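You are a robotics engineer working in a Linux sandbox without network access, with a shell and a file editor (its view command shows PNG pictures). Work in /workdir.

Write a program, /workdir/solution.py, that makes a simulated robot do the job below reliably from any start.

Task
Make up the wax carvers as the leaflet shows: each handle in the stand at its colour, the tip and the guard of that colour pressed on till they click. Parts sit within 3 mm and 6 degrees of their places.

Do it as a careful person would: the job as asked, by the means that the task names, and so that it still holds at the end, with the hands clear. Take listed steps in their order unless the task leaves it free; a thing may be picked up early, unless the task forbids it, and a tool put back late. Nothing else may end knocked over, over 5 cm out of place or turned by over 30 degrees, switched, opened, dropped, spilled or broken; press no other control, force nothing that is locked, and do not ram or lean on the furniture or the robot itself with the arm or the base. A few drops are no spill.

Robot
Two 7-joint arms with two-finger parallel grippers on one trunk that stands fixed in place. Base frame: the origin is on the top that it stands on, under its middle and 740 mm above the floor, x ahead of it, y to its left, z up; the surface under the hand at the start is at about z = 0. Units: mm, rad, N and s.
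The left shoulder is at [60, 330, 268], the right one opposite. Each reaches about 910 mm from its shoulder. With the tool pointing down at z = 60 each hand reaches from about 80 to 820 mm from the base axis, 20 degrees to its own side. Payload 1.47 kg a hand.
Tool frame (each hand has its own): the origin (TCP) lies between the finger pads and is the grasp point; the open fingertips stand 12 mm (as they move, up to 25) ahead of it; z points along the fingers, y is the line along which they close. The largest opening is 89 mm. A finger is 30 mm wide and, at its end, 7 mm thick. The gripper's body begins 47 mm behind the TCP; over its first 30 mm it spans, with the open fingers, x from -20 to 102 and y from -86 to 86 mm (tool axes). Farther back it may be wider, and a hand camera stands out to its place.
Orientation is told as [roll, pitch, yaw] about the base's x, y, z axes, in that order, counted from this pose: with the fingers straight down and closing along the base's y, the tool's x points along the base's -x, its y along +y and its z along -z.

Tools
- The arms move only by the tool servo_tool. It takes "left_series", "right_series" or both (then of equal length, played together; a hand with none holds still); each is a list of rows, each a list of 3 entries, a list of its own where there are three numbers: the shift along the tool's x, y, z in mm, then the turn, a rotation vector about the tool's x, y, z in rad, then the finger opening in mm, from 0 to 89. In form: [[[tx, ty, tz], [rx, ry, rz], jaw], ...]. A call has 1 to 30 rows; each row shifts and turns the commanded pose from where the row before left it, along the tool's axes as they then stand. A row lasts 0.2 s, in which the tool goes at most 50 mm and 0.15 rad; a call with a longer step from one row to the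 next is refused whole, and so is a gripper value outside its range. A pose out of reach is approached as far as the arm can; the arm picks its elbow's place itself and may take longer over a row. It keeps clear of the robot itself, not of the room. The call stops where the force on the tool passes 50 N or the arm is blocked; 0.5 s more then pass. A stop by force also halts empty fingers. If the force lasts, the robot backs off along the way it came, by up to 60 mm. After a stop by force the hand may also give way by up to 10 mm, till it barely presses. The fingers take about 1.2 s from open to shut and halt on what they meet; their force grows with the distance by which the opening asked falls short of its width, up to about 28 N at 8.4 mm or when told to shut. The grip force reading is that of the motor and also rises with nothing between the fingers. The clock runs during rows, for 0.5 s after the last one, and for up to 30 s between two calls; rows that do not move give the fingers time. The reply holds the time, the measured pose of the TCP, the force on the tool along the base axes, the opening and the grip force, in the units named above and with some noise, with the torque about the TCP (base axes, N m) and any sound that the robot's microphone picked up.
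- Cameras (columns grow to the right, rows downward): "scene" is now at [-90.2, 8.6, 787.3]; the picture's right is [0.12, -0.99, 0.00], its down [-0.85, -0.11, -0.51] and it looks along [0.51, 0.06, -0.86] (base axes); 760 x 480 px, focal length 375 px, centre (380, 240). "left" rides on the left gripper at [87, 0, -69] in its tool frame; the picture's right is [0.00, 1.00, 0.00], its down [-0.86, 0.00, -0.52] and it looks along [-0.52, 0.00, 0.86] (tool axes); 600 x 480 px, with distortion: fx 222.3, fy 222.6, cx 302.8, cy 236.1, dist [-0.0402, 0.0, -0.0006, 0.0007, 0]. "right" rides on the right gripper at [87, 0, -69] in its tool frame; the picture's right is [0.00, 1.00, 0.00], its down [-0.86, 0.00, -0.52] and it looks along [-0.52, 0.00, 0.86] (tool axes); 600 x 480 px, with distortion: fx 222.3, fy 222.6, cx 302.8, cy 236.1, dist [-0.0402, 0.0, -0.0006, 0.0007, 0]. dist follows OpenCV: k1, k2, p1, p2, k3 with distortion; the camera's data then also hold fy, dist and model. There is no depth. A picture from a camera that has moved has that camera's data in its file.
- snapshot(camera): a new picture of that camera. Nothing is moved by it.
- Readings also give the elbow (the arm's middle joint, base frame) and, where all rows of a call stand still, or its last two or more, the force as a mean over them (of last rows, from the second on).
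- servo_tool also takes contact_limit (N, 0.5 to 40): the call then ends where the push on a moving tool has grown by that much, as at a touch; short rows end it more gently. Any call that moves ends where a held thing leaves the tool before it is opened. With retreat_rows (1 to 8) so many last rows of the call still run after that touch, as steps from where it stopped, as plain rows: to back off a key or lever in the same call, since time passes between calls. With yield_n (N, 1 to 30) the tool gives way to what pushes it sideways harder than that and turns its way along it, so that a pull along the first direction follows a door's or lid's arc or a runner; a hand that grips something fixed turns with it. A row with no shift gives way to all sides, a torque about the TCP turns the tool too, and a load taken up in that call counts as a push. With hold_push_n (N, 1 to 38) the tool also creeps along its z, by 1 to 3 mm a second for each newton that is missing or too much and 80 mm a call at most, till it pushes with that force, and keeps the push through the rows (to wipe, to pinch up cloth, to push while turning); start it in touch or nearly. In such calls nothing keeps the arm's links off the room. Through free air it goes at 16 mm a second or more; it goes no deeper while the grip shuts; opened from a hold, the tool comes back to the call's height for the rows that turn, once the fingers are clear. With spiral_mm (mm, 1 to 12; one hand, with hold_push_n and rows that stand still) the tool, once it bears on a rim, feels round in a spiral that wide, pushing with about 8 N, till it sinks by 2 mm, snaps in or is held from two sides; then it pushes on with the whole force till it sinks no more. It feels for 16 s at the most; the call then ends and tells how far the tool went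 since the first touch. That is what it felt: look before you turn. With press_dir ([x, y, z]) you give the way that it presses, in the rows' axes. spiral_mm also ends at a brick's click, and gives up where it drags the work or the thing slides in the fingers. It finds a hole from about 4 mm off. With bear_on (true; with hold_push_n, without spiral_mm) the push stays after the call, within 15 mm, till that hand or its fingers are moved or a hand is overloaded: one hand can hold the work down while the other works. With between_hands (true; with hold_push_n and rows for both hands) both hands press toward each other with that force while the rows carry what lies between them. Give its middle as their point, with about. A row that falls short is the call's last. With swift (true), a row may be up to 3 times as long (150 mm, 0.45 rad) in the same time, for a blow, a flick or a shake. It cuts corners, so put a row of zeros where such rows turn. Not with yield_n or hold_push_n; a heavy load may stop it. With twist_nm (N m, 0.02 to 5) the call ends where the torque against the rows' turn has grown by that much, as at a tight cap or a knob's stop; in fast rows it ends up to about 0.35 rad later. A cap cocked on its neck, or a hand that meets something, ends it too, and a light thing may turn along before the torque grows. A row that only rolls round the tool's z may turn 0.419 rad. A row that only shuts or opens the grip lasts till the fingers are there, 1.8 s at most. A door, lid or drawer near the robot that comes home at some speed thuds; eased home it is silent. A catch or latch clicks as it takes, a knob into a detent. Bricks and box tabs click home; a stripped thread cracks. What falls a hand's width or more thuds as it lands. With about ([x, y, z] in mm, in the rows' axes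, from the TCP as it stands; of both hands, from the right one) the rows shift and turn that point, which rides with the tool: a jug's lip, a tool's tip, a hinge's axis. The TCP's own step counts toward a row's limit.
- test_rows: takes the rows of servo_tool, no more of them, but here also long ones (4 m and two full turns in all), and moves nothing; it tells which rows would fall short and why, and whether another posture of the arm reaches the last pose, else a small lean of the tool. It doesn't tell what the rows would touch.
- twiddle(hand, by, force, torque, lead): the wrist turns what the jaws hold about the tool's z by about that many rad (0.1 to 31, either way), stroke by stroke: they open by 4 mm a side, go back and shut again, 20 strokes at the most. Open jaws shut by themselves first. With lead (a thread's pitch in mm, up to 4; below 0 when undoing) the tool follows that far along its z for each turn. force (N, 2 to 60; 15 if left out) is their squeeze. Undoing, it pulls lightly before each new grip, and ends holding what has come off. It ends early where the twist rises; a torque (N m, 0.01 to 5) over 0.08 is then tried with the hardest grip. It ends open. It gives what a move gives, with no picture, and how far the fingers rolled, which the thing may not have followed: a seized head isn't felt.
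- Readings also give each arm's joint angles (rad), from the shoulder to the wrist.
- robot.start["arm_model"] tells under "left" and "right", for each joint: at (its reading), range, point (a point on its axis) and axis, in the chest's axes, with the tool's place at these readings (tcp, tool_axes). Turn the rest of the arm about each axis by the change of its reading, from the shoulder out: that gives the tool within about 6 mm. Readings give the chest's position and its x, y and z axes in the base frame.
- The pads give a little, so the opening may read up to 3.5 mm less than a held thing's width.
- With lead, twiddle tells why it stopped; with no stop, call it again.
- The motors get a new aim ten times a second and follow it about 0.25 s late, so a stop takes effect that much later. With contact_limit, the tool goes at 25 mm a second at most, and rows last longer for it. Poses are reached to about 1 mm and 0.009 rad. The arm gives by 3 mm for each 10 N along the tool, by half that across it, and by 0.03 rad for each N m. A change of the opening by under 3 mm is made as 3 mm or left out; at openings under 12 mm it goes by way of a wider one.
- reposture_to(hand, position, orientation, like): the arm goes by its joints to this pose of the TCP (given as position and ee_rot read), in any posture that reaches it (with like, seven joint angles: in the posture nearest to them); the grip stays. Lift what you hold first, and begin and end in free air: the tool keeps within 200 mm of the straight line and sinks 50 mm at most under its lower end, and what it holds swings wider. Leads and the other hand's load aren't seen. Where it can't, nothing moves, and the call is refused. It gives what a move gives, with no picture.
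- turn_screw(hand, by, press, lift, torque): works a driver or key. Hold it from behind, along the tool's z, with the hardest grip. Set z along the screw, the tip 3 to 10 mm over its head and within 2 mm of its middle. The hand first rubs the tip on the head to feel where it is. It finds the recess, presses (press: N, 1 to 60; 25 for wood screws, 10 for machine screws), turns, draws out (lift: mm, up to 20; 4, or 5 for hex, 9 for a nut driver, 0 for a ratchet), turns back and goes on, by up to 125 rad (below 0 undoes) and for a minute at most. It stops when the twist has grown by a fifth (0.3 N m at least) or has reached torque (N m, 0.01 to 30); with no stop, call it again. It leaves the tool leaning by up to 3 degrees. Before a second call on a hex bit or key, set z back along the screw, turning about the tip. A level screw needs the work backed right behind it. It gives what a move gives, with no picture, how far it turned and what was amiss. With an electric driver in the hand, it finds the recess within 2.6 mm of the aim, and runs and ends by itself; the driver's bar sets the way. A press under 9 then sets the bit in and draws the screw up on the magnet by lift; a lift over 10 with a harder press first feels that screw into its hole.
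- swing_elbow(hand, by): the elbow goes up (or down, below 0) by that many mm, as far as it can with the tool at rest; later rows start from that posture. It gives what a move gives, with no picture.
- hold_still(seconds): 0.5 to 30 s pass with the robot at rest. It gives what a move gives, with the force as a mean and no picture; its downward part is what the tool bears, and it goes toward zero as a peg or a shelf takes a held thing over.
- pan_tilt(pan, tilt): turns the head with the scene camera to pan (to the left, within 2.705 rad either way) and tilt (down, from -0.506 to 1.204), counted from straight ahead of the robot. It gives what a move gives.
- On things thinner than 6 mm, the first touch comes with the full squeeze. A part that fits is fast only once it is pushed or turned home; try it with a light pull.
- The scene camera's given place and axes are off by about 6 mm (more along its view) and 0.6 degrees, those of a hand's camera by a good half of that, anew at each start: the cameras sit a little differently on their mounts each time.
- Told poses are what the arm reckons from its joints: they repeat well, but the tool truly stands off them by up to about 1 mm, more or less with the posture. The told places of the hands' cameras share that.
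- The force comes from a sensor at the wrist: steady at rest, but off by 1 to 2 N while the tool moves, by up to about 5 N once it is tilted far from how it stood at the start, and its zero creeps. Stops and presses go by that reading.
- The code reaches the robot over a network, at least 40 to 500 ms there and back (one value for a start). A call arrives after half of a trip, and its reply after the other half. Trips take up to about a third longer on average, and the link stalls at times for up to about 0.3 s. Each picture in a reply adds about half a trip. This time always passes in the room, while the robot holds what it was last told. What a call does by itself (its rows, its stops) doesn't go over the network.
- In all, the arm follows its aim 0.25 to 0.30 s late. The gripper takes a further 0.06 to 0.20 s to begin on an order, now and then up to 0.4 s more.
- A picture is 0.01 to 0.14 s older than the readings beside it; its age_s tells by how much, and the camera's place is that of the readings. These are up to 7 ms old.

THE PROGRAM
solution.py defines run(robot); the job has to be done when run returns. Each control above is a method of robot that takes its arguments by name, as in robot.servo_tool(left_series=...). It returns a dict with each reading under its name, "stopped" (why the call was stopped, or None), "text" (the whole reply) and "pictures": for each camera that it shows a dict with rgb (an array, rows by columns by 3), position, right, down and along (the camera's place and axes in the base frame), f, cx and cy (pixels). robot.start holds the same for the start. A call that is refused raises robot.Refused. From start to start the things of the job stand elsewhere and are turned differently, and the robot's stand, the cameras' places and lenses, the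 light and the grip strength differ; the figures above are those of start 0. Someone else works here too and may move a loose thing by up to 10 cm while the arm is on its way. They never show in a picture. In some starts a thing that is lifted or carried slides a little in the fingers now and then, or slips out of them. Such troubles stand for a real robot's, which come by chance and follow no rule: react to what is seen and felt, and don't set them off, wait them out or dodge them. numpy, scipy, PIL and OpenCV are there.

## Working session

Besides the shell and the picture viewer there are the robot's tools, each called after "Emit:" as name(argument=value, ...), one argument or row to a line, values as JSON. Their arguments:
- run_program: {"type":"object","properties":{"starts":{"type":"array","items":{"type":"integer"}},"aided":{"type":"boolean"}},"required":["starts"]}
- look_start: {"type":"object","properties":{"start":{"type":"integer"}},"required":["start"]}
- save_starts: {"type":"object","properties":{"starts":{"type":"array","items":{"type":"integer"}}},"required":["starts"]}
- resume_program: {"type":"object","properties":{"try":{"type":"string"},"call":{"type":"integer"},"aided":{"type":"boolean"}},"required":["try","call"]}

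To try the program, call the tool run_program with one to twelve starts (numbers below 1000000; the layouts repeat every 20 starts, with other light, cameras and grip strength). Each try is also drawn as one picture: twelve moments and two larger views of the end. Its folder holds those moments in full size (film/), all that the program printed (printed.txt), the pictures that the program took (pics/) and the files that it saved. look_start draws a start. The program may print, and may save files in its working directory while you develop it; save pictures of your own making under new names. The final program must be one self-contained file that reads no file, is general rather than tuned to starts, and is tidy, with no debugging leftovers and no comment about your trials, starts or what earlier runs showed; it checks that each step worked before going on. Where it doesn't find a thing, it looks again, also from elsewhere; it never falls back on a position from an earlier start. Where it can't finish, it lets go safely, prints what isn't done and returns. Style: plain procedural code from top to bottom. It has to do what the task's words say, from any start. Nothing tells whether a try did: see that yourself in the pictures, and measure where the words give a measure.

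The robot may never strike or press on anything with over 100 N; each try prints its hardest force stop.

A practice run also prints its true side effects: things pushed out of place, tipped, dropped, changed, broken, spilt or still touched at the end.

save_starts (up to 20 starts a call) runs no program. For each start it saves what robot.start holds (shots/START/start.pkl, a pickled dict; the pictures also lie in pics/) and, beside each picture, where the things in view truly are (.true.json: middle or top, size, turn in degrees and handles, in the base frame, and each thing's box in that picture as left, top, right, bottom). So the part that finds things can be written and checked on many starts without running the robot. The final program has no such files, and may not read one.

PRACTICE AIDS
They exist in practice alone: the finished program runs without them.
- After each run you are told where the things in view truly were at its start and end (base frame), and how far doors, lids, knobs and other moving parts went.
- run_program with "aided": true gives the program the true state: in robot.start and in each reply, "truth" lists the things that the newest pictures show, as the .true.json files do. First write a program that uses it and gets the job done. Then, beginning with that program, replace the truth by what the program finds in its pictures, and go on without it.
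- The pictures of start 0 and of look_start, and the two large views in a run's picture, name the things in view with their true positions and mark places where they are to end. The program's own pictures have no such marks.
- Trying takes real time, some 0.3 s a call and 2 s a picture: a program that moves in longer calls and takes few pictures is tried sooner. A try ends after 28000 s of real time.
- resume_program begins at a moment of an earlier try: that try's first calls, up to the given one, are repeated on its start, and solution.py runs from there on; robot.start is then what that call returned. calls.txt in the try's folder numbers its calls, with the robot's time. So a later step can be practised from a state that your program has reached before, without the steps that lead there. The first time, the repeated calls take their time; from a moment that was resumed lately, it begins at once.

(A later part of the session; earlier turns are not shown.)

```bash
cd /workdir && cat src/70_plan.py src/80_look.py
```

```text
# ---------------------------------------------------------------- choosing grips
# A grip is a part's foot and axis in the tool's axes.

SEAT = {"handle": 10.0, "tip": 96.0, "guard": 93.0}       # height of a part's foot when it is home
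RIM = {"handle": STAND_TOP, "tip": 107.0, "guard": 150.0}  # height of the top of what takes it
WIDTH = {"handle": 13.0, "tip": 10.0, "guard": 16.0}
OPENINGS = {"handle": (30, 22), "tip": (28, 19), "guard": (32, 26, 22)}
HOVER = 70.0


def grip_at(pitch, along, depth, shift=0.0):
    """The part's point this far along it lies at (shift, 0, depth). At a pitch of 0 degrees the hand is end on, over its top."""
    axis = np.array([np.sin(np.radians(pitch)), 0, -np.cos(np.radians(pitch))])
    return np.array([shift, 0, depth]) - along * axis, axis


def end_grips(kind):
    """Grips with which a part can be set in, each with its cost. A leaning hand reaches nearer to its arm's foot."""
    if kind == "tip":
        return [(0, grip_at(0, 18, 19.5)), (1.2, grip_at(25, 19.5, 20, -9)), (1.2, grip_at(-25, 19.5, 20, 9)), (3, grip_at(0, 23.5, 19.5)),
                (3.5, grip_at(36, 19.5, 20, -10)), (4.5, grip_at(47, 19.5, 20.5, -10)),
                (4, grip_at(-14, 20.5, 22, -7)), (5, grip_at(-18, 22, 22, -7)), (6.5, grip_at(-22, 23.3, 22, -7.5)), (9, grip_at(-26, 24.6, 22, -8))]
    along = {"handle": 87, "guard": 56}[kind]
    return [(0, grip_at(0, along, 0))] + [(cost, grip_at(pitch, along - 6, 7)) for cost, pitch in ((1.2, 25), (1.2, -25), (3.5, 45))]


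def side_grips(kind, alongs):
    """Grips across a lying part, each with its cost; the fingertips pass its axis as far as what it lies on allows."""
    grips = []
    for rank, along in enumerate(alongs):
        for extra, below in enumerate({"handle": (10, 5), "tip": (4,), "guard": (6.5, 4.5)}[kind]):
            for tilt in (0, 20, -20, 35, -35) if along > SHAPES[kind][0][1] or kind != "tip" else (0,):
                rise, level = abs(np.sin(np.radians(tilt))), np.cos(np.radians(tilt))
                inset = min(9, below / 2 / rise) if tilt else 15
                depth = 25 - (below - inset * rise) / level
                grips += [(0.3 * rank + 0.8 * extra + abs(tilt) / 20, grip_at(side * (90 - tilt), along, depth, side * np.sign(tilt) * (15 - inset)))
                          for side in (1, -1)]
    return grips


def is_end_on(grip):
    return grip[1][2] < -0.62


def pose_for(grip, foot, axis, toward):
    """The tool pose that has a part there in this grip; the hand, or end on its camera, is on the side named."""
    axes = frame(toward, axis) @ frame(X if is_end_on(grip) else -Z, grip[1]).T
    return foot - axes @ grip[0], axes


def drawn_back(pose, distance=HOVER):
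    return pose[0] - distance * pose[1][:, 2], pose[1]


def raised(pose, rise):
    return pose[0] + rise * Z, pose[1]


def hole_of(hand, part):
    return arms[hand]["holes"][world["hole"][part["colour"]]] * [1, 1, 0]


def plan_setting(hand, part, grip):
    """The heading of the hand's camera with which it can set a part in, or None."""
    hole, kind = hole_of(hand, part), part["kind"]
    rest = bulk(OTHER[hand], PARKED)
    neighbours = np.vstack([NO_BALLS] + [part_balls(other) for other in resting_parts() if other["colour"] != part["colour"]])
    for angle in np.radians([0, 20, -20, 45, -45, 70, -70, 95, -95, 180, 135, -135]):
        poses = [pose_for(grip, hole + z * Z, Z, heading(angle)) for z in (RIM[kind] + 60, SEAT[kind])]
        balls = placed(np.vstack([PALM, finger_balls(OPENINGS[kind][0])]), *poses[1])
        if min(gap_to_solids(balls, solids()), gap_to_balls(balls, neighbours)) > 4 and plan_posture(hand, poses, 30, rest) is not None:
            return heading(angle)
    return None


def plan_takings(giver, part, grip):
    """The ways, best first, in which the other hand can take a held part end on: its grip, opening and pose in the giver's axes."""
    holding = np.vstack([PALM, finger_balls(WIDTH[part["kind"]] + 2)])
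    jaw, ways = OPENINGS[part["kind"]][0], []
    for cost, end_grip in end_grips(part["kind"]):
        found = []
        for extra, toward in ((0, Y), (0, -Y), (0.4, Z), (0.5, -Z)):
            pose = pose_for(end_grip, *grip, toward)
            if gap_to_balls(placed(finger_balls(jaw), *pose), holding) > 0.5 and gap_to_balls(placed(PALM, *pose), holding) > 12:
                found.append((cost + extra, end_grip, jaw, pose))
        if found and plan_setting(OTHER[giver], part, end_grip) is not None:
            ways += found
    return [way[1:] for way in sorted(ways, key=lambda way: way[0])]


def plan_meeting(giver, part, grip):
    """Where the giver holds a part out, as low as there is room: its posture and the taker's grip, opening and side. Else None."""
    taker, middle = OTHER[giver], grip[0] + 45 * grip[1]
    takings, load = plan_takings(giver, part, grip), part_balls(dict(part, foot=grip[0], axis=grip[1]))
    onward = -np.pi / 2 if giver == "left" else np.pi / 2
    places = [(x, y, z) for z in (150, 200, 250, 300) for x, y in ((340, 0), (270, 0), (400, 0), (330, 130), (330, -130))]
    for end_grip, jaw, (position, axes) in takings[:6]:
        both = np.vstack([PALM, finger_balls(jaw), load, placed(np.vstack([PALM, finger_balls(jaw)]), position, axes)])
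        for place, swing in [(place, swing) for swing in (0, 0.5, -0.5) for place in places]:
            turned = frame(heading(onward + swing), -Z) @ frame(Z - axes[:, 2], Z + axes[:, 2]).T
            giving = (place - turned @ middle, turned)
            taking = (giving[0] + turned @ position, turned @ axes)
            if thing_gap(placed(both, *giving), part) < 25:
                continue
            hands = np.vstack([placed(PALM, *taking), placed(PALM, *drawn_back(taking))])
            angles = plan_posture(giver, [giving, drawn_back(giving, 50)], jaw, hands, 10)
            if angles is not None and plan_posture(taker, [drawn_back(taking), taking], jaw, bulk(giver, angles), 10) is not None:
                return angles, end_grip, jaw, taking[1][:, 0]
    return None


def pick_options(part):
    """The ways to take a resting part that leave the hand clear: (cost, use, grip, opening, side), where use is what can follow."""
    kind, axis = part["kind"], part["axis"]
    if axis[2] > 0.8:
        ways = [(cost, "set", grip, jaw, heading(angle)) for cost, grip in end_grips(kind) for jaw in OPENINGS[kind][:2]
                for angle in np.arange(0, 2 * np.pi, np.pi / 12)]
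    else:
        low, high = {"handle": ((43, 30, 18), (58, 72)), "tip": ((1,), (18,)), "guard": ((12, 7, 2), (22, 32, 44, 56))}[kind]
        ways = [(cost + extra, use, grip, jaw, Z) for use, extra, alongs in (("pass", 0, low), ("move", 8, high))
                for cost, grip in side_grips(kind, alongs) for jaw in OPENINGS[kind]]
        if kind == "guard":
            ways += [(7 + abs(shift) / 9 + abs(lean) * 3 + depth / 4, "move", (np.array([shift, -31.5 * side, depth]), side * Y), 75, turn(lean * axis) @ Z)
                     for shift in (0, 9, -9, 13, -13) for side in (1, -1) for lean in (0, 0.15, -0.15, 0.4, -0.4, 0.8, -0.8) for depth in (13, 15.5)]
    near = np.vstack([NO_BALLS] + [part_balls(other) for other in resting_parts(part) if np.linalg.norm(other["foot"] - part["foot"]) < 260])
    under = middle_of(part) - (WIDTH[kind] / 2 + 2.5) * Z
    beds = [solid for solid in solids() if gap_to_solids(specks(under), [solid]) < 0 or solid is world["solids"]["table"]]
    beside = [solid for solid in solids() if gap_to_solids(specks(under), [solid]) >= 0 and solid is not world["solids"]["table"]]
    options = []
    for cost, use, grip, jaw, toward in ways:
        pose = pose_for(grip, part["foot"], axis, toward)
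        shut = 63 if jaw > 63 else WIDTH[kind]
        fingers, palm = placed(np.vstack([finger_balls(jaw), finger_balls(shut)]), *pose), placed(PALM, *pose)
        if gap_to_solids(fingers, beds) < 0.3:
            continue
        gap = min(min(gap_to_solids(balls, beside), gap_to_balls(balls, near)) - margin for balls, margin in ((fingers, 0), (palm, 6)))
        if gap > -0.5:
            play = (jaw - shut) / 2
            options.append((cost + 5 / (gap + 1.5) + 4 / play + (9 if gap < 0.8 else 0), use, grip, jaw, toward))
    return options


def plan_pick(part):
    """The best way to take a resting part so that the job can go on from there: (cost, hand, use, grip, opening, side), or None."""
    options = []
    for cost, use, grip, jaw, toward in pick_options(part):
        position, axes = pose_for(grip, part["foot"], part["axis"], toward)
        for hand in HANDS:
            reach = np.linalg.norm((position - arms[hand]["points"][0])[:2])
            twist = np.arccos(np.clip(unit(axes[:, 0] * [1, 1, 0]) @ heading(outward(hand, position)), -1, 1))
            doubt = sum(1.5 + 3 * np.allclose(axis, grip[1]) for used, axis in part["failed"] if used == hand)
            options.append((cost + doubt + abs(reach - 350) / 400 + 0.1 * twist ** 2, hand, use, grip, jaw, toward))
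    goes_on, reached = {}, {}
    for option in sorted(options, key=lambda option: option[0]):
        _, hand, use, grip, jaw, toward = option
        pose, key = pose_for(grip, part["foot"], part["axis"], toward), (hand, *grip[0], *grip[1])
        if not goes_on.get(key, True) or not reached.get((*key, *toward), True):
            continue
        reached[(*key, *toward)] = plan_posture(hand, [drawn_back(pose), pose], jaw, bulk(OTHER[hand], PARKED), 10) is not None
        if reached[(*key, *toward)]:
            goes_on[key] = use == "move" or {"set": plan_setting, "pass": plan_meeting}[use](hand, part, grip) is not None
            if goes_on[key]:
                return option
    return None


# ---------------------------------------------------------------- looking round

def look_twice(place, distance, first=None):
    """Two slanting views of a place from different sides, by the hand named or the nearer one, else by the other."""
    first = first or ("left" if place[1] > 0 else "right")
    views = []
    for hand in (first, OTHER[first]):
        park(OTHER[hand])
        for swing in (0.8, -0.8):
            view = look_at(hand, place, distance, swing, -0.25)
            if view and all(np.linalg.norm(view["position"] - other["position"]) > 50 for other in views):
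                views.append(view)
            if len(views) == 2:
                return views
    return views


def look_over(hand, places):
    """Views of the table from high up; the places are given for the left hand and mirrored for the right."""
    park(OTHER[hand])
    views = [look_at(hand, np.array([x, y if hand == "left" else -y, 0.0]), 330, 0, 0.25) for x, y in places]
    return [view for view in views if view]


def lost_parts():
    return [part for kind in ("handle", "guard", "tip") for part in world["parts"].values()
            if part["kind"] == kind and "foot" not in part and "hand" not in part]


def find_parts(parts, views, middle=(320, 0), reach=(360, 620)):
    """Looks for these parts in the views and notes the ones found."""
    places = colour_spots(views, {part["colour"] for part in parts}, middle, reach)
    for part in parts:
        part.update(search(part, views, places[part["colour"]]) or {})


def forget(part):
    """Notes that a part's place is no longer known."""
    part.update(last=part.pop("foot", part.get("last")), home=False, failed=[])


def look_for_lost():
    """Looks for the parts whose places aren't known: round where they last were, then over the whole table."""
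    views = []
    for part in lost_parts():
        if part.get("last") is not None and "foot" not in part:
            views += look_twice(part["last"] * [1, 1, 0], 280)
            find_boards(views, [kind for kind, board in world["boards"].items() if has_moved(board, views)], part["last"], 280)
            find_parts(lost_parts(), views, part["last"], 220)
    for places in (((330, 190), (300, 400), (330, 0)), ((150, 140), (480, 330), (460, 120), (200, 520))):
        for hand in HANDS[::-1]:
            if lost_parts():
                views += look_over(hand, places)
                park(hand)
                find_parts(lost_parts(), views + [snap("scene")])


def has_moved(board, views):
    """Whether the views show the bare table where a board was."""
    points = board["foot"] + np.outer(np.linspace(-80, 80, 9), board["axis"])[None] + 6 * Z
    return max([sample(view, share(view, "table"), points).sum() for view in views], default=0) > 2.5


def is_bare(part, views):
    """Whether a view shows the table or wood where a part's paint should be."""
    middle = middle_of(part)[None, None]
    return any(sample(view, share(view, "table") + share(view, "wood") - share(view, part["colour"]), middle)[0, 0] > 0.6 for view in views)


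def refresh(part, views):
    """Fits a part and the things round it anew to close views. What has been moved is looked for near by."""
    place = middle_of(part)
    for kind, board in list(world["boards"].items()):
        if has_moved(board, views):
            find_boards(views, [kind], board["foot"], 240)
        elif gap_to_solids(specks(place), board_solids(board)) < 70:
            fit = refine(board, views, [2 * X, 2 * Y], [0.015 * Z])
            if fit["match"] > match_of(board, views) + 0.02:
                world["boards"][kind] = fit
    gone = []
    for other in resting_parts():
        if not other["home"] and np.linalg.norm(middle_of(other) - place) < 110:
            fit = refit(other, views)
            if fit["match"] > LEAST_MATCH:
                other.update(fit)
            elif other is part or is_bare(other, views):
                forget(other)
                gone.append(other)
    if gone:
        find_parts(gone, views, place, 200)


def survey():
    """Finds the room, the cameras' true places, the stand with its colours, the boards and the parts."""
    head = develop("scene", link["robot"].start["pictures"]["scene"])
    for pan, tilt in ((0.0, 1.05), (0.15, 0.95), (-0.15, 1.15), (None, None)):
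        if find_room(head):
            break
        if pan is None:
            raise RuntimeError("the stand isn't in sight")
        command("pan_tilt", pan=pan, tilt=tilt)
        head = snap("scene")
    world["solids"]["things not yet found"] = np.array([[0, 0, 1, 55.0]])
    for hand in HANDS:
        park(hand)
    head, views, of_stand = snap("scene"), [], []
    for hand in HANDS:
        park(OTHER[hand])
        of_stand += calibrate(hand)
        views += look_over(hand, ((330, 190), (300, 390)))
    read_dots(of_stand)
    fit = fit_mount([head], stand_known=True)
    if fit is not None:
        world["mounts"]["scene"] = fit[3:]
        head = remounted(head, fit[3:])
        find_walls(head)
    views += of_stand + [head]
    find_boards(views, BOARDS, (300, 0), (330, 600))
    tell_boards_apart(views)
    for board in sorted(world["boards"].values(), key=lambda board: board["foot"][1]):
        views += look_twice(board["foot"] + 20 * Z, 200)
    del world["solids"]["things not yet found"]
    find_parts(lost_parts(), views)
    look_for_lost()


def watch(hand, places, blind):
    """Brings a hand's camera to see two places from a side that is well off the blind heading. Returns whether it could."""
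    place, other = np.mean(places, axis=0), OTHER[hand]
    hiding = placed(np.vstack([PALM, finger_balls(16)]), *arms[other]["aim"])
    hiding = np.vstack([hiding] + [part_balls(part) for part in resting_parts() if np.linalg.norm((part["foot"] - place)[:2]) > 20])
    working = np.vstack([bulk(other, posture(other)) + [0, 0, rise, 0] for rise in (0, 35, -50)])
    own_side, ways = outward(hand, place) + np.pi, []
    for angle in own_side + np.radians(np.arange(-90, 91, 15)):
        for rise in np.radians([18, 28, 42]):
            sight = -np.cos(rise) * heading(angle) - np.sin(rise) * Z
            for distance in (175, 210, 250):
                cost = 4 * (heading(angle) @ blind) ** 2 + rise + distance / 80 + 0.3 * (angle - own_side) ** 2
                ways += [(cost + extra, sight, distance, up) for extra, up in ((0, Z), (0.2, np.cross(Z, sight)), (0.2, np.cross(sight, Z)), (0.3, -Z))]
    for _, sight, distance, up in sorted(ways, key=lambda way: way[0])[:250]:
        eye, axes = place - distance * sight, frame(up, sight) @ frame(X, CAMERA_AIM).T
        pose = (eye - axes @ CAMERA_AT, axes)
        balls = hand_balls(hand, pose)
        if min(gap_to_balls(beads(eye, end, 2, 4), hiding) for end in places) > 0 and gap_to_balls(balls, hiding) > 25 and thing_gap(balls) > 20:
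            if go_to_posture(hand, plan_posture(hand, [pose], other=working, least=18)):
                return True
    return False


def shows_socket(handle, views):
    return any(find_socket(view, handle["foot"] + 97 * Z, Z) is not None for view in views)


def is_seen(part, views):
    """Whether a part is seen where it should stand in the stand, which hides much of a handle and changes its colour."""
    fit = refine(dict(part, trust=0.5), views, [1.5 * X, 1.5 * Y, Z], [0.01 * X, 0.01 * Y], tries=64) if views else part
    match = max((match_of(dict(fit, trust=0.0), [view]) for view in views), default=0)
    link["dbg"] = [match]
    return match > 0.15 or shows_socket(part, views) if part["kind"] == "handle" else match > 0.3
```

```bash
cd /workdir && cat src/85_work.py src/90_run.py
```

```text
# ---------------------------------------------------------------- handling the parts

def held_pose(part):
    position, axes = measured_pose(part["hand"])
    return position + axes @ part["grip"][0], axes @ part["grip"][1]


def note_grip(part, hand, grip):
    part.update(hand=hand, grip=grip)
    arms[hand]["load"] = part_balls(dict(part, foot=grip[0], axis=grip[1]))


def note_release(part):
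    """Notes that a part has left the hand, where the hand had it."""
    part["foot"], part["axis"] = held_pose(part)
    arms[part.pop("hand")]["load"] = NO_BALLS


def is_held(part):
    return "hand" in part and link["reply"][part["hand"] + "_width"] > WIDTH[part["kind"]] - 5


def check_held(part):
    if not is_held(part):
        raise RuntimeError("it slipped from the fingers")


def fit_held(part, views):
    """Measures how a held part sits between the pads, where it can only slide and turn along them."""
    check_held(part)
    position, axes = measured_pose(part["hand"])
    foot, axis = held_pose(part)
    pinch = foot + axis * ((position + 12 * axes[:, 2] - foot) @ axis)

    def fitted(guess, shift, tilt):
        return refine(guess, views, [shift * axes[:, 0], shift * axes[:, 2], 0.4 * axes[:, 1]], [tilt * axes[:, 1]], pinch)
    guess = dict(part, foot=foot, axis=axis, trust=0.5)
    fits = [fitted(guess, 1.5, 0.03)] + [fitted(fitted(guess, 5, tilt), 1.5, 0.03) for tilt in (0.03, 0.3)[:len(views)]]
    fit = max(fits, key=lambda fit: fit["match"] - 0.003 * np.linalg.norm(fit["foot"] - foot))
    note_grip(part, part["hand"], (axes.T @ (fit["foot"] - position), axes.T @ fit["axis"]))
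    return fit


def follow_slide(part, view):
    """Measures in the holding hand's own picture how a hanging part has shifted in the fingers. Returns whether that explains the picture."""
    check_held(part)
    (foot, axis), axes = held_pose(part), measured_pose(part["hand"])[1]
    ways = np.array([part["grip"][1], np.cross(part["grip"][1], Y), Y])
    asides, doubt = (np.arange(-3.5, 3.6, 0.5), 0.012) if part["kind"] == "tip" else ([0], 0.004)
    shifts = np.stack(np.meshgrid(np.arange(-20, 6.1, 0.5), asides, [-0.4, 0.4]), -1).reshape(-1, 3)
    matches = outline_match(view, dict(part, trust=0.5), foot + shifts @ ways @ axes.T, np.tile(axis, (len(shifts), 1)), 1.2)
    shift = shifts[np.argmax(matches - doubt * np.abs(np.maximum(shifts[:, 0], -4)) - 0.008 * np.abs(shifts[:, 1]))] * [1, 1, 0]
    link["dbg"] = (*shift[:2], matches.max())
    note_grip(part, part["hand"], (part["grip"][0] + shift @ ways, part["grip"][1]))
    return matches.max() > 0.42 and shift[0] < 6


def steer(hand, pose, **options):
    """Glides so that the measured pose, not the commanded one, becomes the one given."""
    (aim, aim_axes), (position, axes) = arms[hand]["aim"], measured_pose(hand)
    return glide(hand, pose[0] + aim - position, pose[1] @ axes.T @ aim_axes, **options)


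def pick_up(part, first):
    """Looks closely at a part, takes it and lifts it. Returns what can follow."""
    views = look_twice(middle_of(part), 160, first)
    if len(views) < 2:
        raise RuntimeError("no hand gets a close look at it")
    refresh(part, views)
    if "foot" not in part:
        raise RuntimeError("it is no longer where it was")
    plan = plan_pick(part)
    if plan is None:
        raise RuntimeError("there is no room to take it")
    _, hand, use, grip, jaw, toward = plan
    part["failed"].append((hand, grip[1]))
    park(OTHER[hand])
    set_jaw(hand, jaw)
    pose = pose_for(grip, part["foot"], part["axis"], toward)
    if not travel(hand, [drawn_back(pose), pose]):
        raise RuntimeError("there is no clear way to it")
    fit = refine(part, [snap(hand)], [1.5 * X, 1.5 * Y], [] if is_end_on(grip) else [0.03 * Z])
    if fit["match"] < 0.7 * LEAST_MATCH:
        forget(part)
        raise RuntimeError("it is no longer where it was")
    part.update(fit)
    pose = pose_for(grip, part["foot"], part["axis"], toward)
    steer(hand, drawn_back(pose, 50))
    if not steer(hand, drawn_back(pose, 8), contact_limit=7):
        steer(hand, pose, step=2.5, contact_limit=6)
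    short = np.linalg.norm(measured_pose(hand)[0] - pose[0])
    if short > 3.5:
        raise RuntimeError("the fingers met something on the way to it")
    width = set_jaw(hand, 0)
    if abs(width + 1 - (63 if jaw > 63 else WIDTH[part["kind"]])) > 3.5:
        set_jaw(hand, jaw)
        raise RuntimeError("the fingers didn't get hold of it")
    part["failed"] = []
    note_grip(part, hand, (grip[0] + Z * ((pose[0] - measured_pose(hand)[0]) @ pose[1][:, 2]), grip[1]))
    glide(hand, arms[hand]["aim"][0] + 25 * Z, step=8)
    glide(hand, arms[hand]["aim"][0] + 45 * Z)
    check_held(part)
    return use


def set_down(part):
    """Puts a held part down on a free piece of the table, in reach of both hands."""
    hand, (foot, axis) = part["hand"], part["grip"]
    middle = foot + axis * SHAPES[part["kind"]][-1][1] / 2
    places = level_grid((340, 0), (200, 420), 0, 20).reshape(-1, 3)
    room = np.minimum(gap_to_solids(specks(places + 4 * Z), [solid for solid in solids() if solid is not world["solids"]["table"]]),
                      gap_to_balls(specks(places), np.vstack([NO_BALLS, *map(part_balls, resting_parts())])))
    reach = np.array([np.linalg.norm((places - arms[each]["points"][0])[:, :2], axis=1) for each in HANDS]).min(0)
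    cost = np.maximum(75 - room, 0) + np.maximum(270 - reach, 0) / 3 + np.linalg.norm(places - arms[hand]["aim"][0], axis=1) / 25
    balls = np.vstack([finger_balls(link["reply"][hand + "_width"]), part_balls(dict(part, foot=foot, axis=axis))])
    for place in places[np.argsort(cost)][:25]:
        for swing in (0, 0.8, -0.8):
            toward = heading(outward(hand, place) + swing)
            axes = pose_for(part["grip"], place, Z, toward)[1] if is_end_on(part["grip"]) else pose_for(part["grip"], place, toward, Z)[1]
            axes = axes if axes[:, 0] @ toward > -0.3 else turn(np.pi * Z) @ axes
            position = (place - axes @ middle) * [1, 1, 0] - (balls[:, :3] @ axes[2] - balls[:, 3]).min() * Z
            pose = (position, axes)
            if thing_gap(placed(PALM, *pose)) > 8 and travel(hand, [raised(pose, 60), pose]):
                if not steer(hand, raised(pose, 14), step=5, contact_limit=5):
                    steer(hand, raised(pose, -2), step=2, contact_limit=3)
                note_release(part)
                set_jaw(hand, min(link["reply"][hand + "_width"] + 12, 89))
                glide(hand, drawn_back(arms[hand]["aim"], 60)[0], step=20)
                return
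    raise RuntimeError("there is no room to put it down")


def is_reversed(part, views):
    """Whether a held yellow handle has its socket, which tells its ends apart for sure, at the end taken for its foot."""
    if (part["kind"], part["colour"]) != ("handle", "yellow"):
        return False
    foot, axis = held_pose(part)
    seen = [[find_socket(view, end, axis) is not None for view in views if unit(view["position"] - end) @ facing > 0.3 and in_picture(view, end, 20)]
            for end, facing in ((foot, -axis), (foot + 97 * axis, axis))]
    return not any(seen[1]) and (any(seen[0]) or len(seen[1]) > 0)


def hand_over(part):
    """Holds a part out, and the other hand takes it end on. Returns False if it sits so in the fingers that this can't be done."""
    giver, taker = part["hand"], OTHER[part["hand"]]
    for _ in range(3):
        park(taker)
        meeting = plan_meeting(giver, part, part["grip"])
        if meeting is None:
            return False
        angles, grip, jaw, toward = meeting
        if not go_to_posture(giver, angles):
            raise RuntimeError("there is no clear way to the other hand")
        check_held(part)
        set_jaw(taker, jaw)
        planned = pose_for(grip, *held_pose(part), toward)
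        if not go_to_posture(taker, plan_posture(taker, [drawn_back(planned), planned], other=bulk(giver, posture(giver)))):
            raise RuntimeError("the other hand has no clear way to it")
        views = [snap(giver), snap(taker)]
        fit_held(part, views)
        if is_reversed(part, views):
            note_grip(part, giver, (part["grip"][0] + 97 * part["grip"][1], -part["grip"][1]))
            continue
        pose = pose_for(grip, *held_pose(part), toward)
        if np.linalg.norm(turn_between(planned[1], pose[1])) < 0.25:
            break
    else:
        return False
    holding = placed(finger_balls(WIDTH[part["kind"]]), *measured_pose(giver))
    shy = next((shy for shy in range(13) if gap_to_balls(placed(finger_balls(jaw), *drawn_back(pose, shy)), holding) > 1), None)
    if shy is None or part["kind"] == "tip" and shy > 3:
        return False
    pose = drawn_back(pose, shy)
    steer(taker, drawn_back(pose, 48))
    steer(taker, pose, contact_limit=6)
    if np.linalg.norm(measured_pose(taker)[0] - pose[0]) > 6 or abs(set_jaw(taker, 0) + 1 - WIDTH[part["kind"]]) > 3.5:
        set_jaw(taker, jaw)
        glide(taker, drawn_back(pose)[0])
        raise RuntimeError("the other hand didn't get hold of it")
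    foot, axis = held_pose(part)
    position, axes = measured_pose(taker)
    arms[giver]["load"] = NO_BALLS
    note_grip(part, taker, (axes.T @ (foot - position) * [1, 0, 1], unit(axes.T @ axis * [1, 0, 1])))
    set_jaw(giver, WIDTH[part["kind"]] + 16)
    glide(giver, drawn_back(arms[giver]["aim"], 50)[0], step=20)
    check_held(part)
    return True


def upright_at(part, place, z, toward):
    """The tool's pose that has a held part upright over a place, with its foot at z."""
    return pose_for(part["grip"], place * [1, 1, 0] + z * Z, Z, toward)


def foot_height(part):
    return held_pose(part)[0][2]


def lower_in(part, toward):
    """Lowers a handle into its hole or a guard over its tip, feeling round where it meets an edge. Returns whether it got in."""
    hand, kind, hole = part["hand"], part["kind"], hole_of(part["hand"], part)
    inside = SEAT[kind] + (6 if kind == "handle" else 8)
    steer(hand, upright_at(part, hole, RIM[kind] + 7, toward), step=8)
    if not steer(hand, upright_at(part, hole, RIM[kind] - 5, toward), step=1.5, contact_limit=5):
        steer(hand, upright_at(part, hole, SEAT[kind] + 3, toward), step=3, contact_limit=6)
    if foot_height(part) > inside:
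        check_held(part)
        command("servo_tool", **{hand + "_series": [[[0, 0, 0], [0, 0, 0], 0.0]] * 5}, hold_push_n=10, press_dir=(-part["grip"][1]).tolist(), spiral_mm=5)
        arms[hand]["aim"] = measured_pose(hand)
    check_held(part)
    return SEAT[kind] - 7 < foot_height(part) < inside


def socket_under(tip, toward):
    """Holds a tip above its handle and looks for the socket. Returns its place, or None if the handle has come up with the tip."""
    hand, top = tip["hand"], hole_of(tip["hand"], tip) + RIM["tip"] * Z
    steer(hand, upright_at(tip, held_pose(tip)[0] if foot_height(tip) < RIM["tip"] else top, RIM["tip"] + 20, toward), step=6)
    return find_socket(snap(hand), top, Z)


def tap_in(tip, toward):
    """Tries a tip's foot at and round the place where its socket is seen; sliding would drag the handle along. Returns whether it got in."""
    hand, middle, seen = tip["hand"], hole_of(tip["hand"], tip), False
    for along, aside in ((0, 0), (1.3, 0), (-1.3, 0), (0.6, 1.1), (-0.6, -1.1), (2.6, 0), (-2.6, 0), (-0.6, 1.1), (0.6, -1.1)):
        socket = socket_under(tip, toward)
        stuck, seen = seen and socket is None, socket is not None
        if not stuck:
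            place = (socket if seen else middle) + along * toward + aside * np.cross(Z, toward)
        steer(hand, upright_at(tip, place, RIM["tip"] + 4, toward), step=4, contact_limit=10)
        touched = steer(hand, upright_at(tip, place, SEAT["tip"] - 4, toward), step=1, contact_limit=7)
        check_held(tip)
        if link["clicked"] or not touched or stuck or foot_height(tip) < RIM["tip"] - 2.5:
            return link["clicked"] or bool(touched)
    return False


def press_home(hand):
    """Pushes down a little further each time until a click is heard, the push is at its limit or the part only slides. Then eases off."""
    aim, start, rest = arms[hand]["aim"][0], measured_pose(hand)[0], link["reply"][hand + "_ft_force"][2]
    for depth in np.arange(2.5, 35.1, 2.5):
        if link["clicked"] or link["reply"][hand + "_ft_force"][2] - rest > 36 or (start - measured_pose(hand)[0])[2] > 8:
            break
        glide(hand, aim - depth * Z)
    if arms[hand]["aim"][0][2] < aim[2]:
        glide(hand, aim - (start - measured_pose(hand)[0]) * Z, step=8)


def stays_in(tip, toward):
    """After a push without a click: lifts a tip to see whether it is in its socket, and if so lowers it again."""
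    place = held_pose(tip)[0]
    if socket_under(tip, toward) is not None:
        return False
    return bool(steer(tip["hand"], upright_at(tip, place, SEAT["tip"] - 8, toward), step=2, contact_limit=8))


def press_on_top(hand, part, toward):
    """Presses a guard by its dome or a tip by its collar with the fingertips, for they slide between the pads under a hard push."""
    height, wide, narrow = {"guard": (63, 0, 0), "tip": (25, OPENINGS["tip"][0], 6)}[part["kind"]]
    top = hole_of(hand, part) + (SEAT[part["kind"]] + height) * Z
    set_jaw(hand, wide)
    for pitch in (0, 12, -12, 25, -25):
        pose = pose_for(grip_at(pitch, 0, 25, 11.5 * np.sign(pitch)), top, Z, toward)
        if travel(hand, [raised(pose, 45), pose]):
            steer(hand, raised(pose, 12), step=5, contact_limit=5)
            set_jaw(hand, narrow)
            if steer(hand, raised(pose, -5), step=1.5, contact_limit=5):
                press_home(hand)
            set_jaw(hand, wide)
            steer(hand, raised(pose, 50), step=15)
            return


def set_in(part):
    """Brings a part that is held end on over its place, sets it in and lets go. Returns False if its grip doesn't allow that."""
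    hand, watcher, kind = part["hand"], OTHER[part["hand"]], part["kind"]
    toward = plan_setting(hand, part, part["grip"])
    if toward is None:
        return False
    hole, above = hole_of(hand, part), RIM[kind] + 22
    poses = [upright_at(part, hole, z, toward) for z in (above, SEAT[kind])]
    if not travel(hand, poses):
        park(watcher)
        if not travel(hand, poses):
            raise RuntimeError("there is no clear way to the stand")
    link["clicked"], watching = False, False
    for attempt in range(4):
        if attempt or not follow_slide(part, snap(hand)):
            watching = watching or watch(watcher, [hole + above * Z], toward)
            fit_held(part, [snap(each) for each in (hand, watcher)[:1 + watching]])
        if not is_end_on(part["grip"]) or plan_posture(hand, [upright_at(part, hole, z, toward) for z in (above, SEAT[kind])]) is None:
            return False
        steer(hand, upright_at(part, hole, above, toward), step=10)
        if tap_in(part, toward) if kind == "tip" else lower_in(part, toward):
            if kind != "handle":
                press_home(hand)
            if kind != "tip" or link["clicked"] or attempt or stays_in(part, toward):
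                break
        glide(hand, measured_pose(hand)[0] + (above - foot_height(part)) * Z, step=10)
    else:
        raise RuntimeError("it doesn't go in")
    sure = link["clicked"] and abs(foot_height(part) - SEAT[kind]) < 7
    note_release(part)
    part.update(foot=hole + SEAT[kind] * Z, axis=Z)
    set_jaw(hand, OPENINGS[kind][0])
    glide(hand, arms[hand]["aim"][0] + 65 * Z, step=15)
    if not sure:
        check_seat(hand, part, toward)
    part["home"] = True
    if watching:
        park(hand)
    return True


def check_seat(hand, part, toward):
    """Presses on a part that has given no click, and looks whether it stands in its place."""
    for _ in range(3):
        if part["kind"] != "handle" and not link["clicked"]:
            press_on_top(hand, part, toward)
    view = snap(hand)
    if not (part["kind"] == "handle" and shows_socket(part, [view])) and not is_seen(part, [view] + look_twice(middle_of(part), 200, hand)):
        forget(part)
        raise RuntimeError("it isn't to be seen in its place")
    part["silent"] = part["kind"] != "handle" and not link["clicked"]


# ---------------------------------------------------------------- the job

MOST_TRIES = 5


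def name_of(part):
    return f"the {part['colour']} {part['kind']}"


def recover():
    """After a setback: notes what has left the fingers, and draws each hand back from whatever it is close to."""
    command("hold_still", seconds=1.0)
    for part in world["parts"].values():
        if "hand" in part and not is_held(part):
            note_release(part)
            forget(part)
    for hand in sorted(HANDS, key=lambda hand: len(arms[hand]["load"])):
        pose, other = arms[hand]["aim"], OTHER[hand]
        balls = hand_balls(hand, pose)
        if not len(arms[hand]["load"]) and arms[hand]["jaw"] < 30:
            set_jaw(hand, max(link["reply"][hand + "_width"] + 6, 22))
        if min(thing_gap(balls), gap_to_balls(balls, hand_balls(other, arms[other]["aim"]))) < 20:
            glide(hand, (raised(pose, 60) if len(arms[hand]["load"]) else drawn_back(pose, 60))[0], contact_limit=15)


def next_part(kind):
    """The part of a kind to take on next, and the hand for it: one that is held, else the least tried and then the easiest."""
    under = {"tip": "handle", "guard": "tip"}.get(kind)
    waiting = [part for part in world["parts"].values() if part["kind"] == kind and not part["home"] and part["tries"] < MOST_TRIES
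               and (under is None or world["parts"][under, part["colour"]]["home"])]
    for part in waiting:
        if "hand" in part:
            return part, part["hand"]
    if any("foot" not in part for part in waiting):
        look_for_lost()
        for part in waiting:
            part["tries"] += "foot" not in part
    plans = []
    for part in sorted(waiting, key=lambda part: part["tries"]):
        plan = plan_pick(part) if "foot" in part else None
        plans.append((plan[0] + 3 * part["tries"], part, plan[1]) if plan else (100 + part["tries"], part, None))
        if plans[-1][0] < 4:
            break
    return min(plans, key=lambda plan: plan[0], default=(0, None, None))[1:]


def take_on(part, hand):
    """One try at bringing a part from where it is to its place. A part that can't go on as it is held is put down instead."""
    if "hand" in part:
        use = "move" if part["tries"] % 3 == 0 else "set" if is_end_on(part["grip"]) else "move" if abs(part["grip"][1][1]) > 0.5 else "pass"
    elif "foot" in part:
        use = pick_up(part, hand)
    else:
        raise RuntimeError("it is nowhere to be seen")
    if use == "move" or use == "pass" and not hand_over(part) or not set_in(part):
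        park(OTHER[part["hand"]])
        set_down(part)


def fit_all(kind):
    while True:
        part, hand = next_part(kind)
        if part is None:
            return
        part["tries"] += 1
        try:
            take_on(part, hand)
        except (RuntimeError, link["robot"].Refused) as trouble:
            print(f"setback with {name_of(part)}: {trouble}")
            recover()
            if "hand" in part and part["tries"] >= MOST_TRIES:
                set_down(part)


def inspect():
    """Looks at the uppermost part of each carver; one that isn't seen in its place, also from near by, counts as not done."""
    views = look_twice(world["stand"]["middle"] + 60 * Z, 240)
    for colour in COLOURS:
        for part in (world["parts"][kind, colour] for kind in ("guard", "tip", "handle")):
            if part["home"] and (is_seen(part, views) or is_seen(part, views + look_twice(middle_of(part), 180))):
                break
            if part["home"]:
                forget(part)


def leave():
    """Puts down what is still held and takes both hands clear."""
    for step in [recover] + [lambda part=part: "hand" in part and set_down(part) for part in world["parts"].values()] + [lambda hand=hand: park(hand) for hand in HANDS * 2]:
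        try:
            step()
        except (RuntimeError, link["robot"].Refused) as trouble:
            print(f"while clearing away: {trouble}")


def run(robot):
    link.update(robot=robot, reply=robot.start, clicked=False)
    world.update(parts={(kind, colour): {"kind": kind, "colour": colour, "home": False, "tries": 0, "failed": []} for kind in SHAPES for colour in COLOURS},
                 boards={}, solids={"table": np.array([[0, 0, 1, 0.0]])}, casts={}, mounts={})
    for hand in HANDS:
        read_arm_model(hand)
        arms[hand].update(aim=measured_pose(hand), jaw=89.0)
    try:
        survey()
        for _ in range(2):
            for kind in SHAPES:
                fit_all(kind)
            inspect()
            if all(part["home"] for part in world["parts"].values()):
                break
    except (RuntimeError, robot.Refused) as trouble:
        print(f"had to stop: {trouble}")
    leave()
    left = [name_of(part) + " (in place, but it gave no click)" * part["home"] for part in world["parts"].values() if not part["home"] or part.get("silent")]
    print("not done: " + ", ".join(left) if left else "all five carvers are made up")
```

```bash
cd /workdir && cat dev/t_plan.py dev/trace.py dev/drop.py dev/off.py dev/sum.sh dev/par.sh; ls; ls dev runs 2>/dev/null
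```

```text
exec(open('/workdir/dev/off.py').read())
def world_of(n):
    shot(n if int(n)<40 else 20); W=pickle.load(open(f'/workdir/dev/worlds/{n}.pkl','rb')); world.update(W['world'])
    for h in HANDS:
        arms[h]['holes']=stand_holes(world['stand']['middle'],world['stand']['angle']); link['reply'][h+'_joint angles']=PARKED.copy()
    world['hole']=dict(yellow=0,blue=1,red=2,purple=3,brown=4)
if __name__=='__main__':
  for n in sys.argv[1:]:
    world_of(n); t0=time.time(); line=[]
    for k in ('handle','tip','guard'):
        todo=[world['parts'][k,c] for c in COLOURS]; out=[]
        while todo:
            plans=[(plan_pick(p),p) for p in (todo if k=='guard' else todo[:1])]
            o,p=min(plans,key=lambda x:x[0][0] if x[0] else 99); todo=[q for q in todo if q is not p]
            if o is None: out.append('NONE'+str(middle_of(p).round())); 
            else:
                g=o[3]; pitch=np.degrees(np.arctan2(g[1][0],-g[1][2])); s=f"{o[1][0]}{o[0]:.0f}"
                if abs(pitch)%90>1 and abs(pitch)%90<89: s+=f"p{pitch:.0f}"
                if o[2]=='move': s+='MOVE'+('e' if o[4]>60 else '')
                if o[2]=='pass':
                    m=plan_meeting(o[1],p,g); s+=f"z{pose_of(o[1],m[0])[0][2]/50:.0f}"+('t' if m[1][1][2]>-.99 else '')
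                out.append(s)
            p.update(foot=hole_of('left',p)+SEAT[k]*Z,axis=Z)
        line.append(' '.join(out))
    print(n,' | '.join(line),round(time.time()-t0),flush=True)


# ================================================================ development trace (not part of the final program)
import pickle, time, traceback
np.set_printoptions(precision=1, suppress=True, linewidth=220)
_NAMES = dict(red='ball', brown='needle', yellow='loop', blue='hook', purple='spoon')
_LOG = open('log.txt', 'w'); _KEEP = []; _TRUTH = []
def _say(*a):
    print(f"[{link['reply']['clock']:.0f}]", *a, file=_LOG, flush=True)
_command = command
def command(name, **a):
    try:
        r = _command(name, **a)
    except link['robot'].Refused as e:
        _say('   REFUSED', name, a.get('hand'), np.array(a.get('like', [0])).round(2).tolist(), 'from', posture(a['hand']).round(2).tolist() if 'hand' in a else '', str(e)[:90]); raise
    if name == 'snapshot':
        _TRUTH[:] = r.get('truth', []); link['pic'] = (a['camera'], r['pictures'][a['camera']])
    else:
        h = a.get('hand') or ('left' if 'left_series' in a else 'right')
        extra = [l[:170] for l in r['text'].split('\n') if l.strip() and not any(k in l for k in ('_joint angles', 'joints allow', 'elbow:', 'chest', 'head pan', 'ee_rot', '_position', '_ft_', '_width', '_grip_force', 'clock', 'mean force'))]
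        extra = [l.split('; the commanded')[0].replace('the force on the tool changed by as much as was asked', 'contact') for l in extra]
        if 'pushes' in link: link['pushes'].append((round(r[h + '_position'][2], 1), round(r[h + '_ft_force'][2])))
        if extra and extra != ['heard: snap'] or 'hold_push_n' in a:
            _say('   ', name[:5], h, {k: v for k, v in a.items() if k in ('contact_limit', 'hold_push_n', 'spiral_mm')}, np.array(r[h + '_position']), 'F', np.array(r[h + '_ft_force']), 'w', r[h + '_width'], ' | '.join(extra))
    return r
_develop = develop
def develop(camera, picture):
    return dict(_develop(camera, picture), raw=picture, truth=list(_TRUTH))
def _err(p, views):
    L = dict(handle=97, tip=50 if p['colour'] == 'red' else 54, guard=63)[p['kind']]; c = p['foot'] + p['axis'] * L / 2
    T = [t for v in views for t in v['truth'] if t['name'] == dict(handle=_NAMES[p['colour']] + ' carver handle', tip=_NAMES[p['colour']] + ' tip', guard='tip guard')[p['kind']]]
    if not T: return ''
    t = min(T, key=lambda t: np.linalg.norm(c - t['centre']))
    return f"err {c - t['centre']} tilt {np.degrees(np.arccos(np.clip(p['axis'][2], -1, 1))):.1f}/{t['tilt']}"
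def _keep(tag, part, views):
    _KEEP.append(dict(tag=tag, part=dict(part), clock=link['reply']['clock'], reply={k: v for k, v in link['reply'].items() if k not in ('pictures', 'truth')},
                      holes={h: arms[h].get('holes') for h in HANDS}, views=[dict(cam=v['camera'], pic=dict(v['raw'], rgb=cv2.imencode('.png', v['raw']['rgb'])[1]), truth=v['truth']) for v in views]))
def _wrap(name, before=None, after=None):
    f = globals()[name]
    def g(*a, **k):
        if before: before(*a, **k)
        try:
            r = f(*a, **k)
        except RuntimeError as e:
            _say('  !!', name, e); raise
        if after: after(r, *a, **k)
        return r
    globals()[name] = g
def _g(grip): return f"foot {grip[0]} pitch {np.degrees(np.arctan2(grip[1][0], -grip[1][2])):.1f}"
def _take(p, h):
    _say('==', name_of(p), 'try', p['tries'], h)
    if link['reply']['clock'] > 3600: raise ValueError('too long')
_wrap('take_on', _take)
def _rep(r, h, a):
    d = np.abs(posture(h) - a).max()
    if d > 0.3 and not was_refused(h, a[None])[0]: _say('   DEVIATED', h, a.round(2).tolist(), '->', posture(h).round(2).tolist())
_wrap('reposture', None, _rep)
_wrap('refresh', lambda p, v: _keep('refresh', p, v), lambda r, p, v: _say(' refresh', *((p['foot'], p['axis'].round(2).tolist(), round(p['match'], 2), _err(p, v)) if 'foot' in p else ['lost'])))
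_wrap('pick_up', None, lambda r, p, f: _say(' picked', p['hand'], r, _g(p['grip']), 'w', link['reply'][p['hand'] + '_width']))
_wrap('fit_held', lambda p, v: (_keep('held', p, v), link.update(was=p['grip'])), lambda r, p, v: _say(' held', p['hand'], _g(link['was']), '->', _g(p['grip']), round(r['match'], 2), _err(r, v)))
_wrap('follow_slide', lambda p, v: _keep('slide', p, [v]), lambda r, p, v: _say(' slide', p['hand'], r, np.array(link['dbg']).round(2).tolist(), _g(p['grip']), _err(dict(p, foot=held_pose(p)[0], axis=held_pose(p)[1]), [v])))
_wrap('is_seen', lambda p, v: _keep('seen', p, v), lambda r, p, v: _say(' seen', name_of(p), r, np.array(link['dbg'], float).round(2).tolist()))
_wrap('find_socket', None, lambda r, v, t, a: _say(' socket', None if r is None else r - t))
for _n in ('lower_in', 'tap_in'):
    _wrap(_n, None, lambda r, p, t: _say(' lowered', r, 'foot', held_pose(p)[0] - hole_of(p['hand'], p), 'click', link['clicked']))
_wrap('press_home', lambda h: link.update(pushes=[]), lambda r, h: _say(' pressed', link['clicked'], link.pop('pushes')))
_wrap('stays_in', None, lambda r, *a: _say(' stays in', r, link['clicked']))
_wrap('hand_over', None, lambda r, p: _say(' handed', r, measured_pose(p['hand'])[0]))
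_wrap('set_down', None, lambda r, p: _say(' set down', p['foot']))
_wrap('press_on_top', None, lambda r, *a: _say(' pressed on top', link['clicked']))
_wrap('set_in', None, lambda r, p: _say(' set in', r))
_wrap('watch', None, lambda r, h, pl, b: _say(' watch', h, r, measured_pose(h)[0] - np.mean(pl, axis=0)))
_wrap('look_for_lost', lambda: lost_parts() and _say(' LOST', [name_of(p) for p in lost_parts()]))
_wrap('survey', None, lambda r: _say('surveyed', world['stand']['middle'], {k: round(float(b['match']), 2) for k, b in world['boards'].items()}, [round(float(p.get('match', 0)), 2) for p in world['parts'].values()]))
_run = run
def run(robot):
    t0 = time.process_time()
    try:
        _run(robot)
    except Exception:
        _say(traceback.format_exc()); raise
    finally:
        _say('cpu', time.process_time() - t0)
        pickle.dump(dict(keep=_KEEP, start=robot.start, world=world), open('data.pkl', 'wb'))

# forced drops (development only)
_R = np.random.default_rng(); _DROP = {}
_CHANCE = dict(handle=0.35, tip=0.8, guard=0.6)
_reposture0 = reposture
def reposture(hand, angles):
    part = next((p for p in world["parts"].values() if p.get("hand") == hand), None)
    if part is not None:
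        key = part["kind"], part["colour"]
        _DROP.setdefault(key, _R.uniform() < _CHANCE[part["kind"]])
        if _DROP[key] and _R.uniform() < (0.9 if is_end_on(part["grip"]) else 0.5):
            _DROP[key] = False
            mid = posture(hand) + _R.uniform(0.15, 0.95) * (angles - posture(hand))
            _reposture0(hand, mid)
            position, axes = arms[hand]["aim"]
            way = unit((pose_of(hand, angles)[0] - position) * [1, 1, 0])
            step = 12 * way * (min(thing_gap(hand_balls(hand, (position + k * way, axes))) for k in (20, 40, 60)) > 15)
            command("servo_tool", **{hand + "_series": [[(axes.T @ step).tolist(), [0, 0, 0], WIDTH[part["kind"]] + 12.0]] * 4})
            arms[hand]["aim"] = measured_pose(hand)
            _say(' FORCED DROP', name_of(part), 'at', measured_pose(hand)[0])
            command("hold_still", seconds=1.0)
            set_jaw(hand, 0)
            raise RuntimeError("forced drop")
    return _reposture0(hand, angles)
_find_parts0 = find_parts
def find_parts(parts, views, middle=(320, 0), reach=(360, 620)):
    _find_parts0(parts, views, middle, reach)
    if "hole" in world and any(p["tries"] for p in world["parts"].values()):
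        for p in parts:
            _say(' search', name_of(p), *((middle_of(p), p['axis'].round(2).tolist(), round(p['match'], 2), _err(p, views)) if 'foot' in p else ['NOT FOUND', _err(dict(p, foot=p['last'] * [1, 1, 0], axis=X), views)]))
            if len(views) <= 4: _keep('search', p, views)
import sys,pickle,types,time,glob
for f in sorted(glob.glob('/workdir/src/*.py')): exec(compile(open(f).read(),f,'exec'))
exec(open('/workdir/dev/aid.py').read())
np.set_printoptions(precision=2,suppress=True,linewidth=200)
def load(run):
    D=pickle.load(open(f'/workdir/runs/{run}/data.pkl','rb')); setup(types.SimpleNamespace(start=D['start'])); return D
def save(im,name='a'): cv2.imwrite(f'/workdir/pics/{name}.png',np.clip(im,0,255).astype(np.uint8)[:,:,::-1])
def tile(ims,cols):
    h=max(i.shape[0] for i in ims);w=max(i.shape[1] for i in ims)
    o=np.zeros((h*((len(ims)+cols-1)//cols),w*cols,3),np.float32)
    for k,i in enumerate(ims): o[k//cols*h:k//cols*h+i.shape[0],k%cols*w:k%cols*w+i.shape[1]]=i
    return o
def shot(s):
    S=pickle.load(open(f'/workdir/shots/{s}/start.pkl','rb')); setup(types.SimpleNamespace(start=S)); return S
RUNS=sorted(p.split('/')[-1] for p in glob.glob('/workdir/runs/01[45]_start*'))
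RUNS=sorted(RUNS,key=lambda r:int(r.split('start')[1]))
def scene(run,tags=('parked','stand','survey')):
    D=load(run); world['mounts']=D['mounts']
    v=develop('scene',D['data'][0]['pic']); find_room(v); world['stand']=D['stand']
    f=fit_mount([v],True)
    if f is not None: world['mounts']['scene']=f[3:]; find_room(remounted(v,f[3:]))
    else: print('no scene fit')
    world['stand']=D['stand']; world['solids']['stand']=block(D['stand']['middle'],D['stand']['angle'],254,64,STAND_TOP)
    V=[dict(develop(d['cam'],d['pic']),tag=d['tag']) for d in D['data'] if d['tag'] in tags]
    T={}
    for d in D['data']:
        for t in d['truth']: T[(t['name'],tuple(t['centre']))]=t
    world['parts']={(k,c):dict(kind=k,colour=c) for k in SHAPES for c in COLOURS}
    return D,V,list(T.values())
LEN=dict(handle=97,tip=54,guard=63)
def error(p,T):
    c=p['foot']+p['axis']*(LEN[p['kind']]-4*(p['kind']=='tip' and p['colour']=='red'))/2
    key={'handle':'carver handle','tip':' tip','guard':'tip guard'}[p['kind']]
    cand=[t for t in T if t['name'].endswith(key) and (p['kind']=='guard' or NAMES[t['name'].split()[0]]==p['colour'])]
    t=min(cand,key=lambda t:np.linalg.norm(c-t['centre']))
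    return c-t['centre'],t
def keeps(run):
    D=pickle.load(open(f'/workdir/runs/{run}/data.pkl','rb')); setup(types.SimpleNamespace(start=D['start']))
    world.update(D['world']); return D['keep']
def views_of(k):
    return [dict(develop(v['cam'],dict(v['pic'],rgb=cv2.imdecode(v['pic']['rgb'],1))),truth=v['truth']) for v in k['views']]
def crop(view,place,half=50,zoom=4,gain=1.0,marks=()):
    u,v=project(view,place); M=np.array([[zoom,0,zoom*(half-u)],[0,zoom,zoom*(half-v)]])
    im=np.clip(cv2.warpAffine(view['rgb']*gain,M,(2*half*zoom,2*half*zoom),flags=cv2.INTER_CUBIC),0,255)
    for m in marks:
        p=(project(view,m)-[u,v]+half)*zoom; cv2.circle(im,tuple(int(round(x)) for x in p),2,(0,255,255),-1)
    return im
#!/bin/bash
# usage: sum.sh RUN  -> the unusual lines of each start's log
cd /workdir
for d in $(ls -d runs/$1_start* | sort -t t -k3 -n); do echo "--- $d $(tail -1 $d/log.txt)"; grep -E "try [2-9]|!! take_on|LOST|lost|False$|lowered False|pressed False|stays|set down|on top|watch|seen.*False|Error|short|reach|thud|left the|REFUSED|DEVIATED|FORCED|search" $d/log.txt | grep -v "lowered True" | cut -c1-${2:-170} | head -${3:-25}; done
#!/bin/bash
# par.sh script args... : splits the args over two processes
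s=$1; shift; n=$(( ($#+1)/2 ))
OMP_NUM_THREADS=1 OPENBLAS_NUM_THREADS=1 python3 $s ${@:1:$n} > /tmp/o1 2>&1 &
OMP_NUM_THREADS=1 OPENBLAS_NUM_THREADS=1 python3 $s ${@:$((n+1))} > /tmp/o2 2>&1; wait; cat /tmp/o1 /tmp/o2
dev
pics
runs
shots
solution.py
src
start0
dev:
aid.py
base.py
build.sh
drop.py
ed.py
exp1.py
exp2.py
exp3.py
exp4.py
exp5.py
exp6.py
exp7.py
explib.py
geo.py
kin.py
mont.py
off.py
par.sh
sum.sh
t_acc.py
t_arm.py
t_cal.py
t_drop.py
t_find.py
t_park.py
t_plan.py
t_room.py
t_stand.py
trace.py
v1.py
v10.py
v2.py
v3.py
v4.py
v5.py
v6.py
v7.py
v8.py
v9.py
weak.py
worlds
x1.py
x2.py
x3.py

runs:
002_start0
003_start0
004_start2
005_start0
005_start1
005_start16
005_start6
006_start1
007_start1
008_start1
009_start1
010_start1
011_start1
012_start1
014_start20
014_start21
014_start22
014_start23
014_start27
014_start28
014_start29
015_start24
015_start25
015_start26
015_start30
015_start31
015_start32
015_start33
015_start34
015_start35
015_start36
015_start37
015_start38
016_start0
016_start2
017_start0
017_start11
017_start14
017_start2
017_start5
017_start7
018_start14
018_start5
019_start40
019_start41
019_start43
019_start44
019_start46
019_start48
019_start49
020_start49
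021_start43
022_start43
022_start44
022_start46
022_start49
022_start50
022_start52
023_start46
024_start46
025_start46
025_start49
025_start53
025_start55
```

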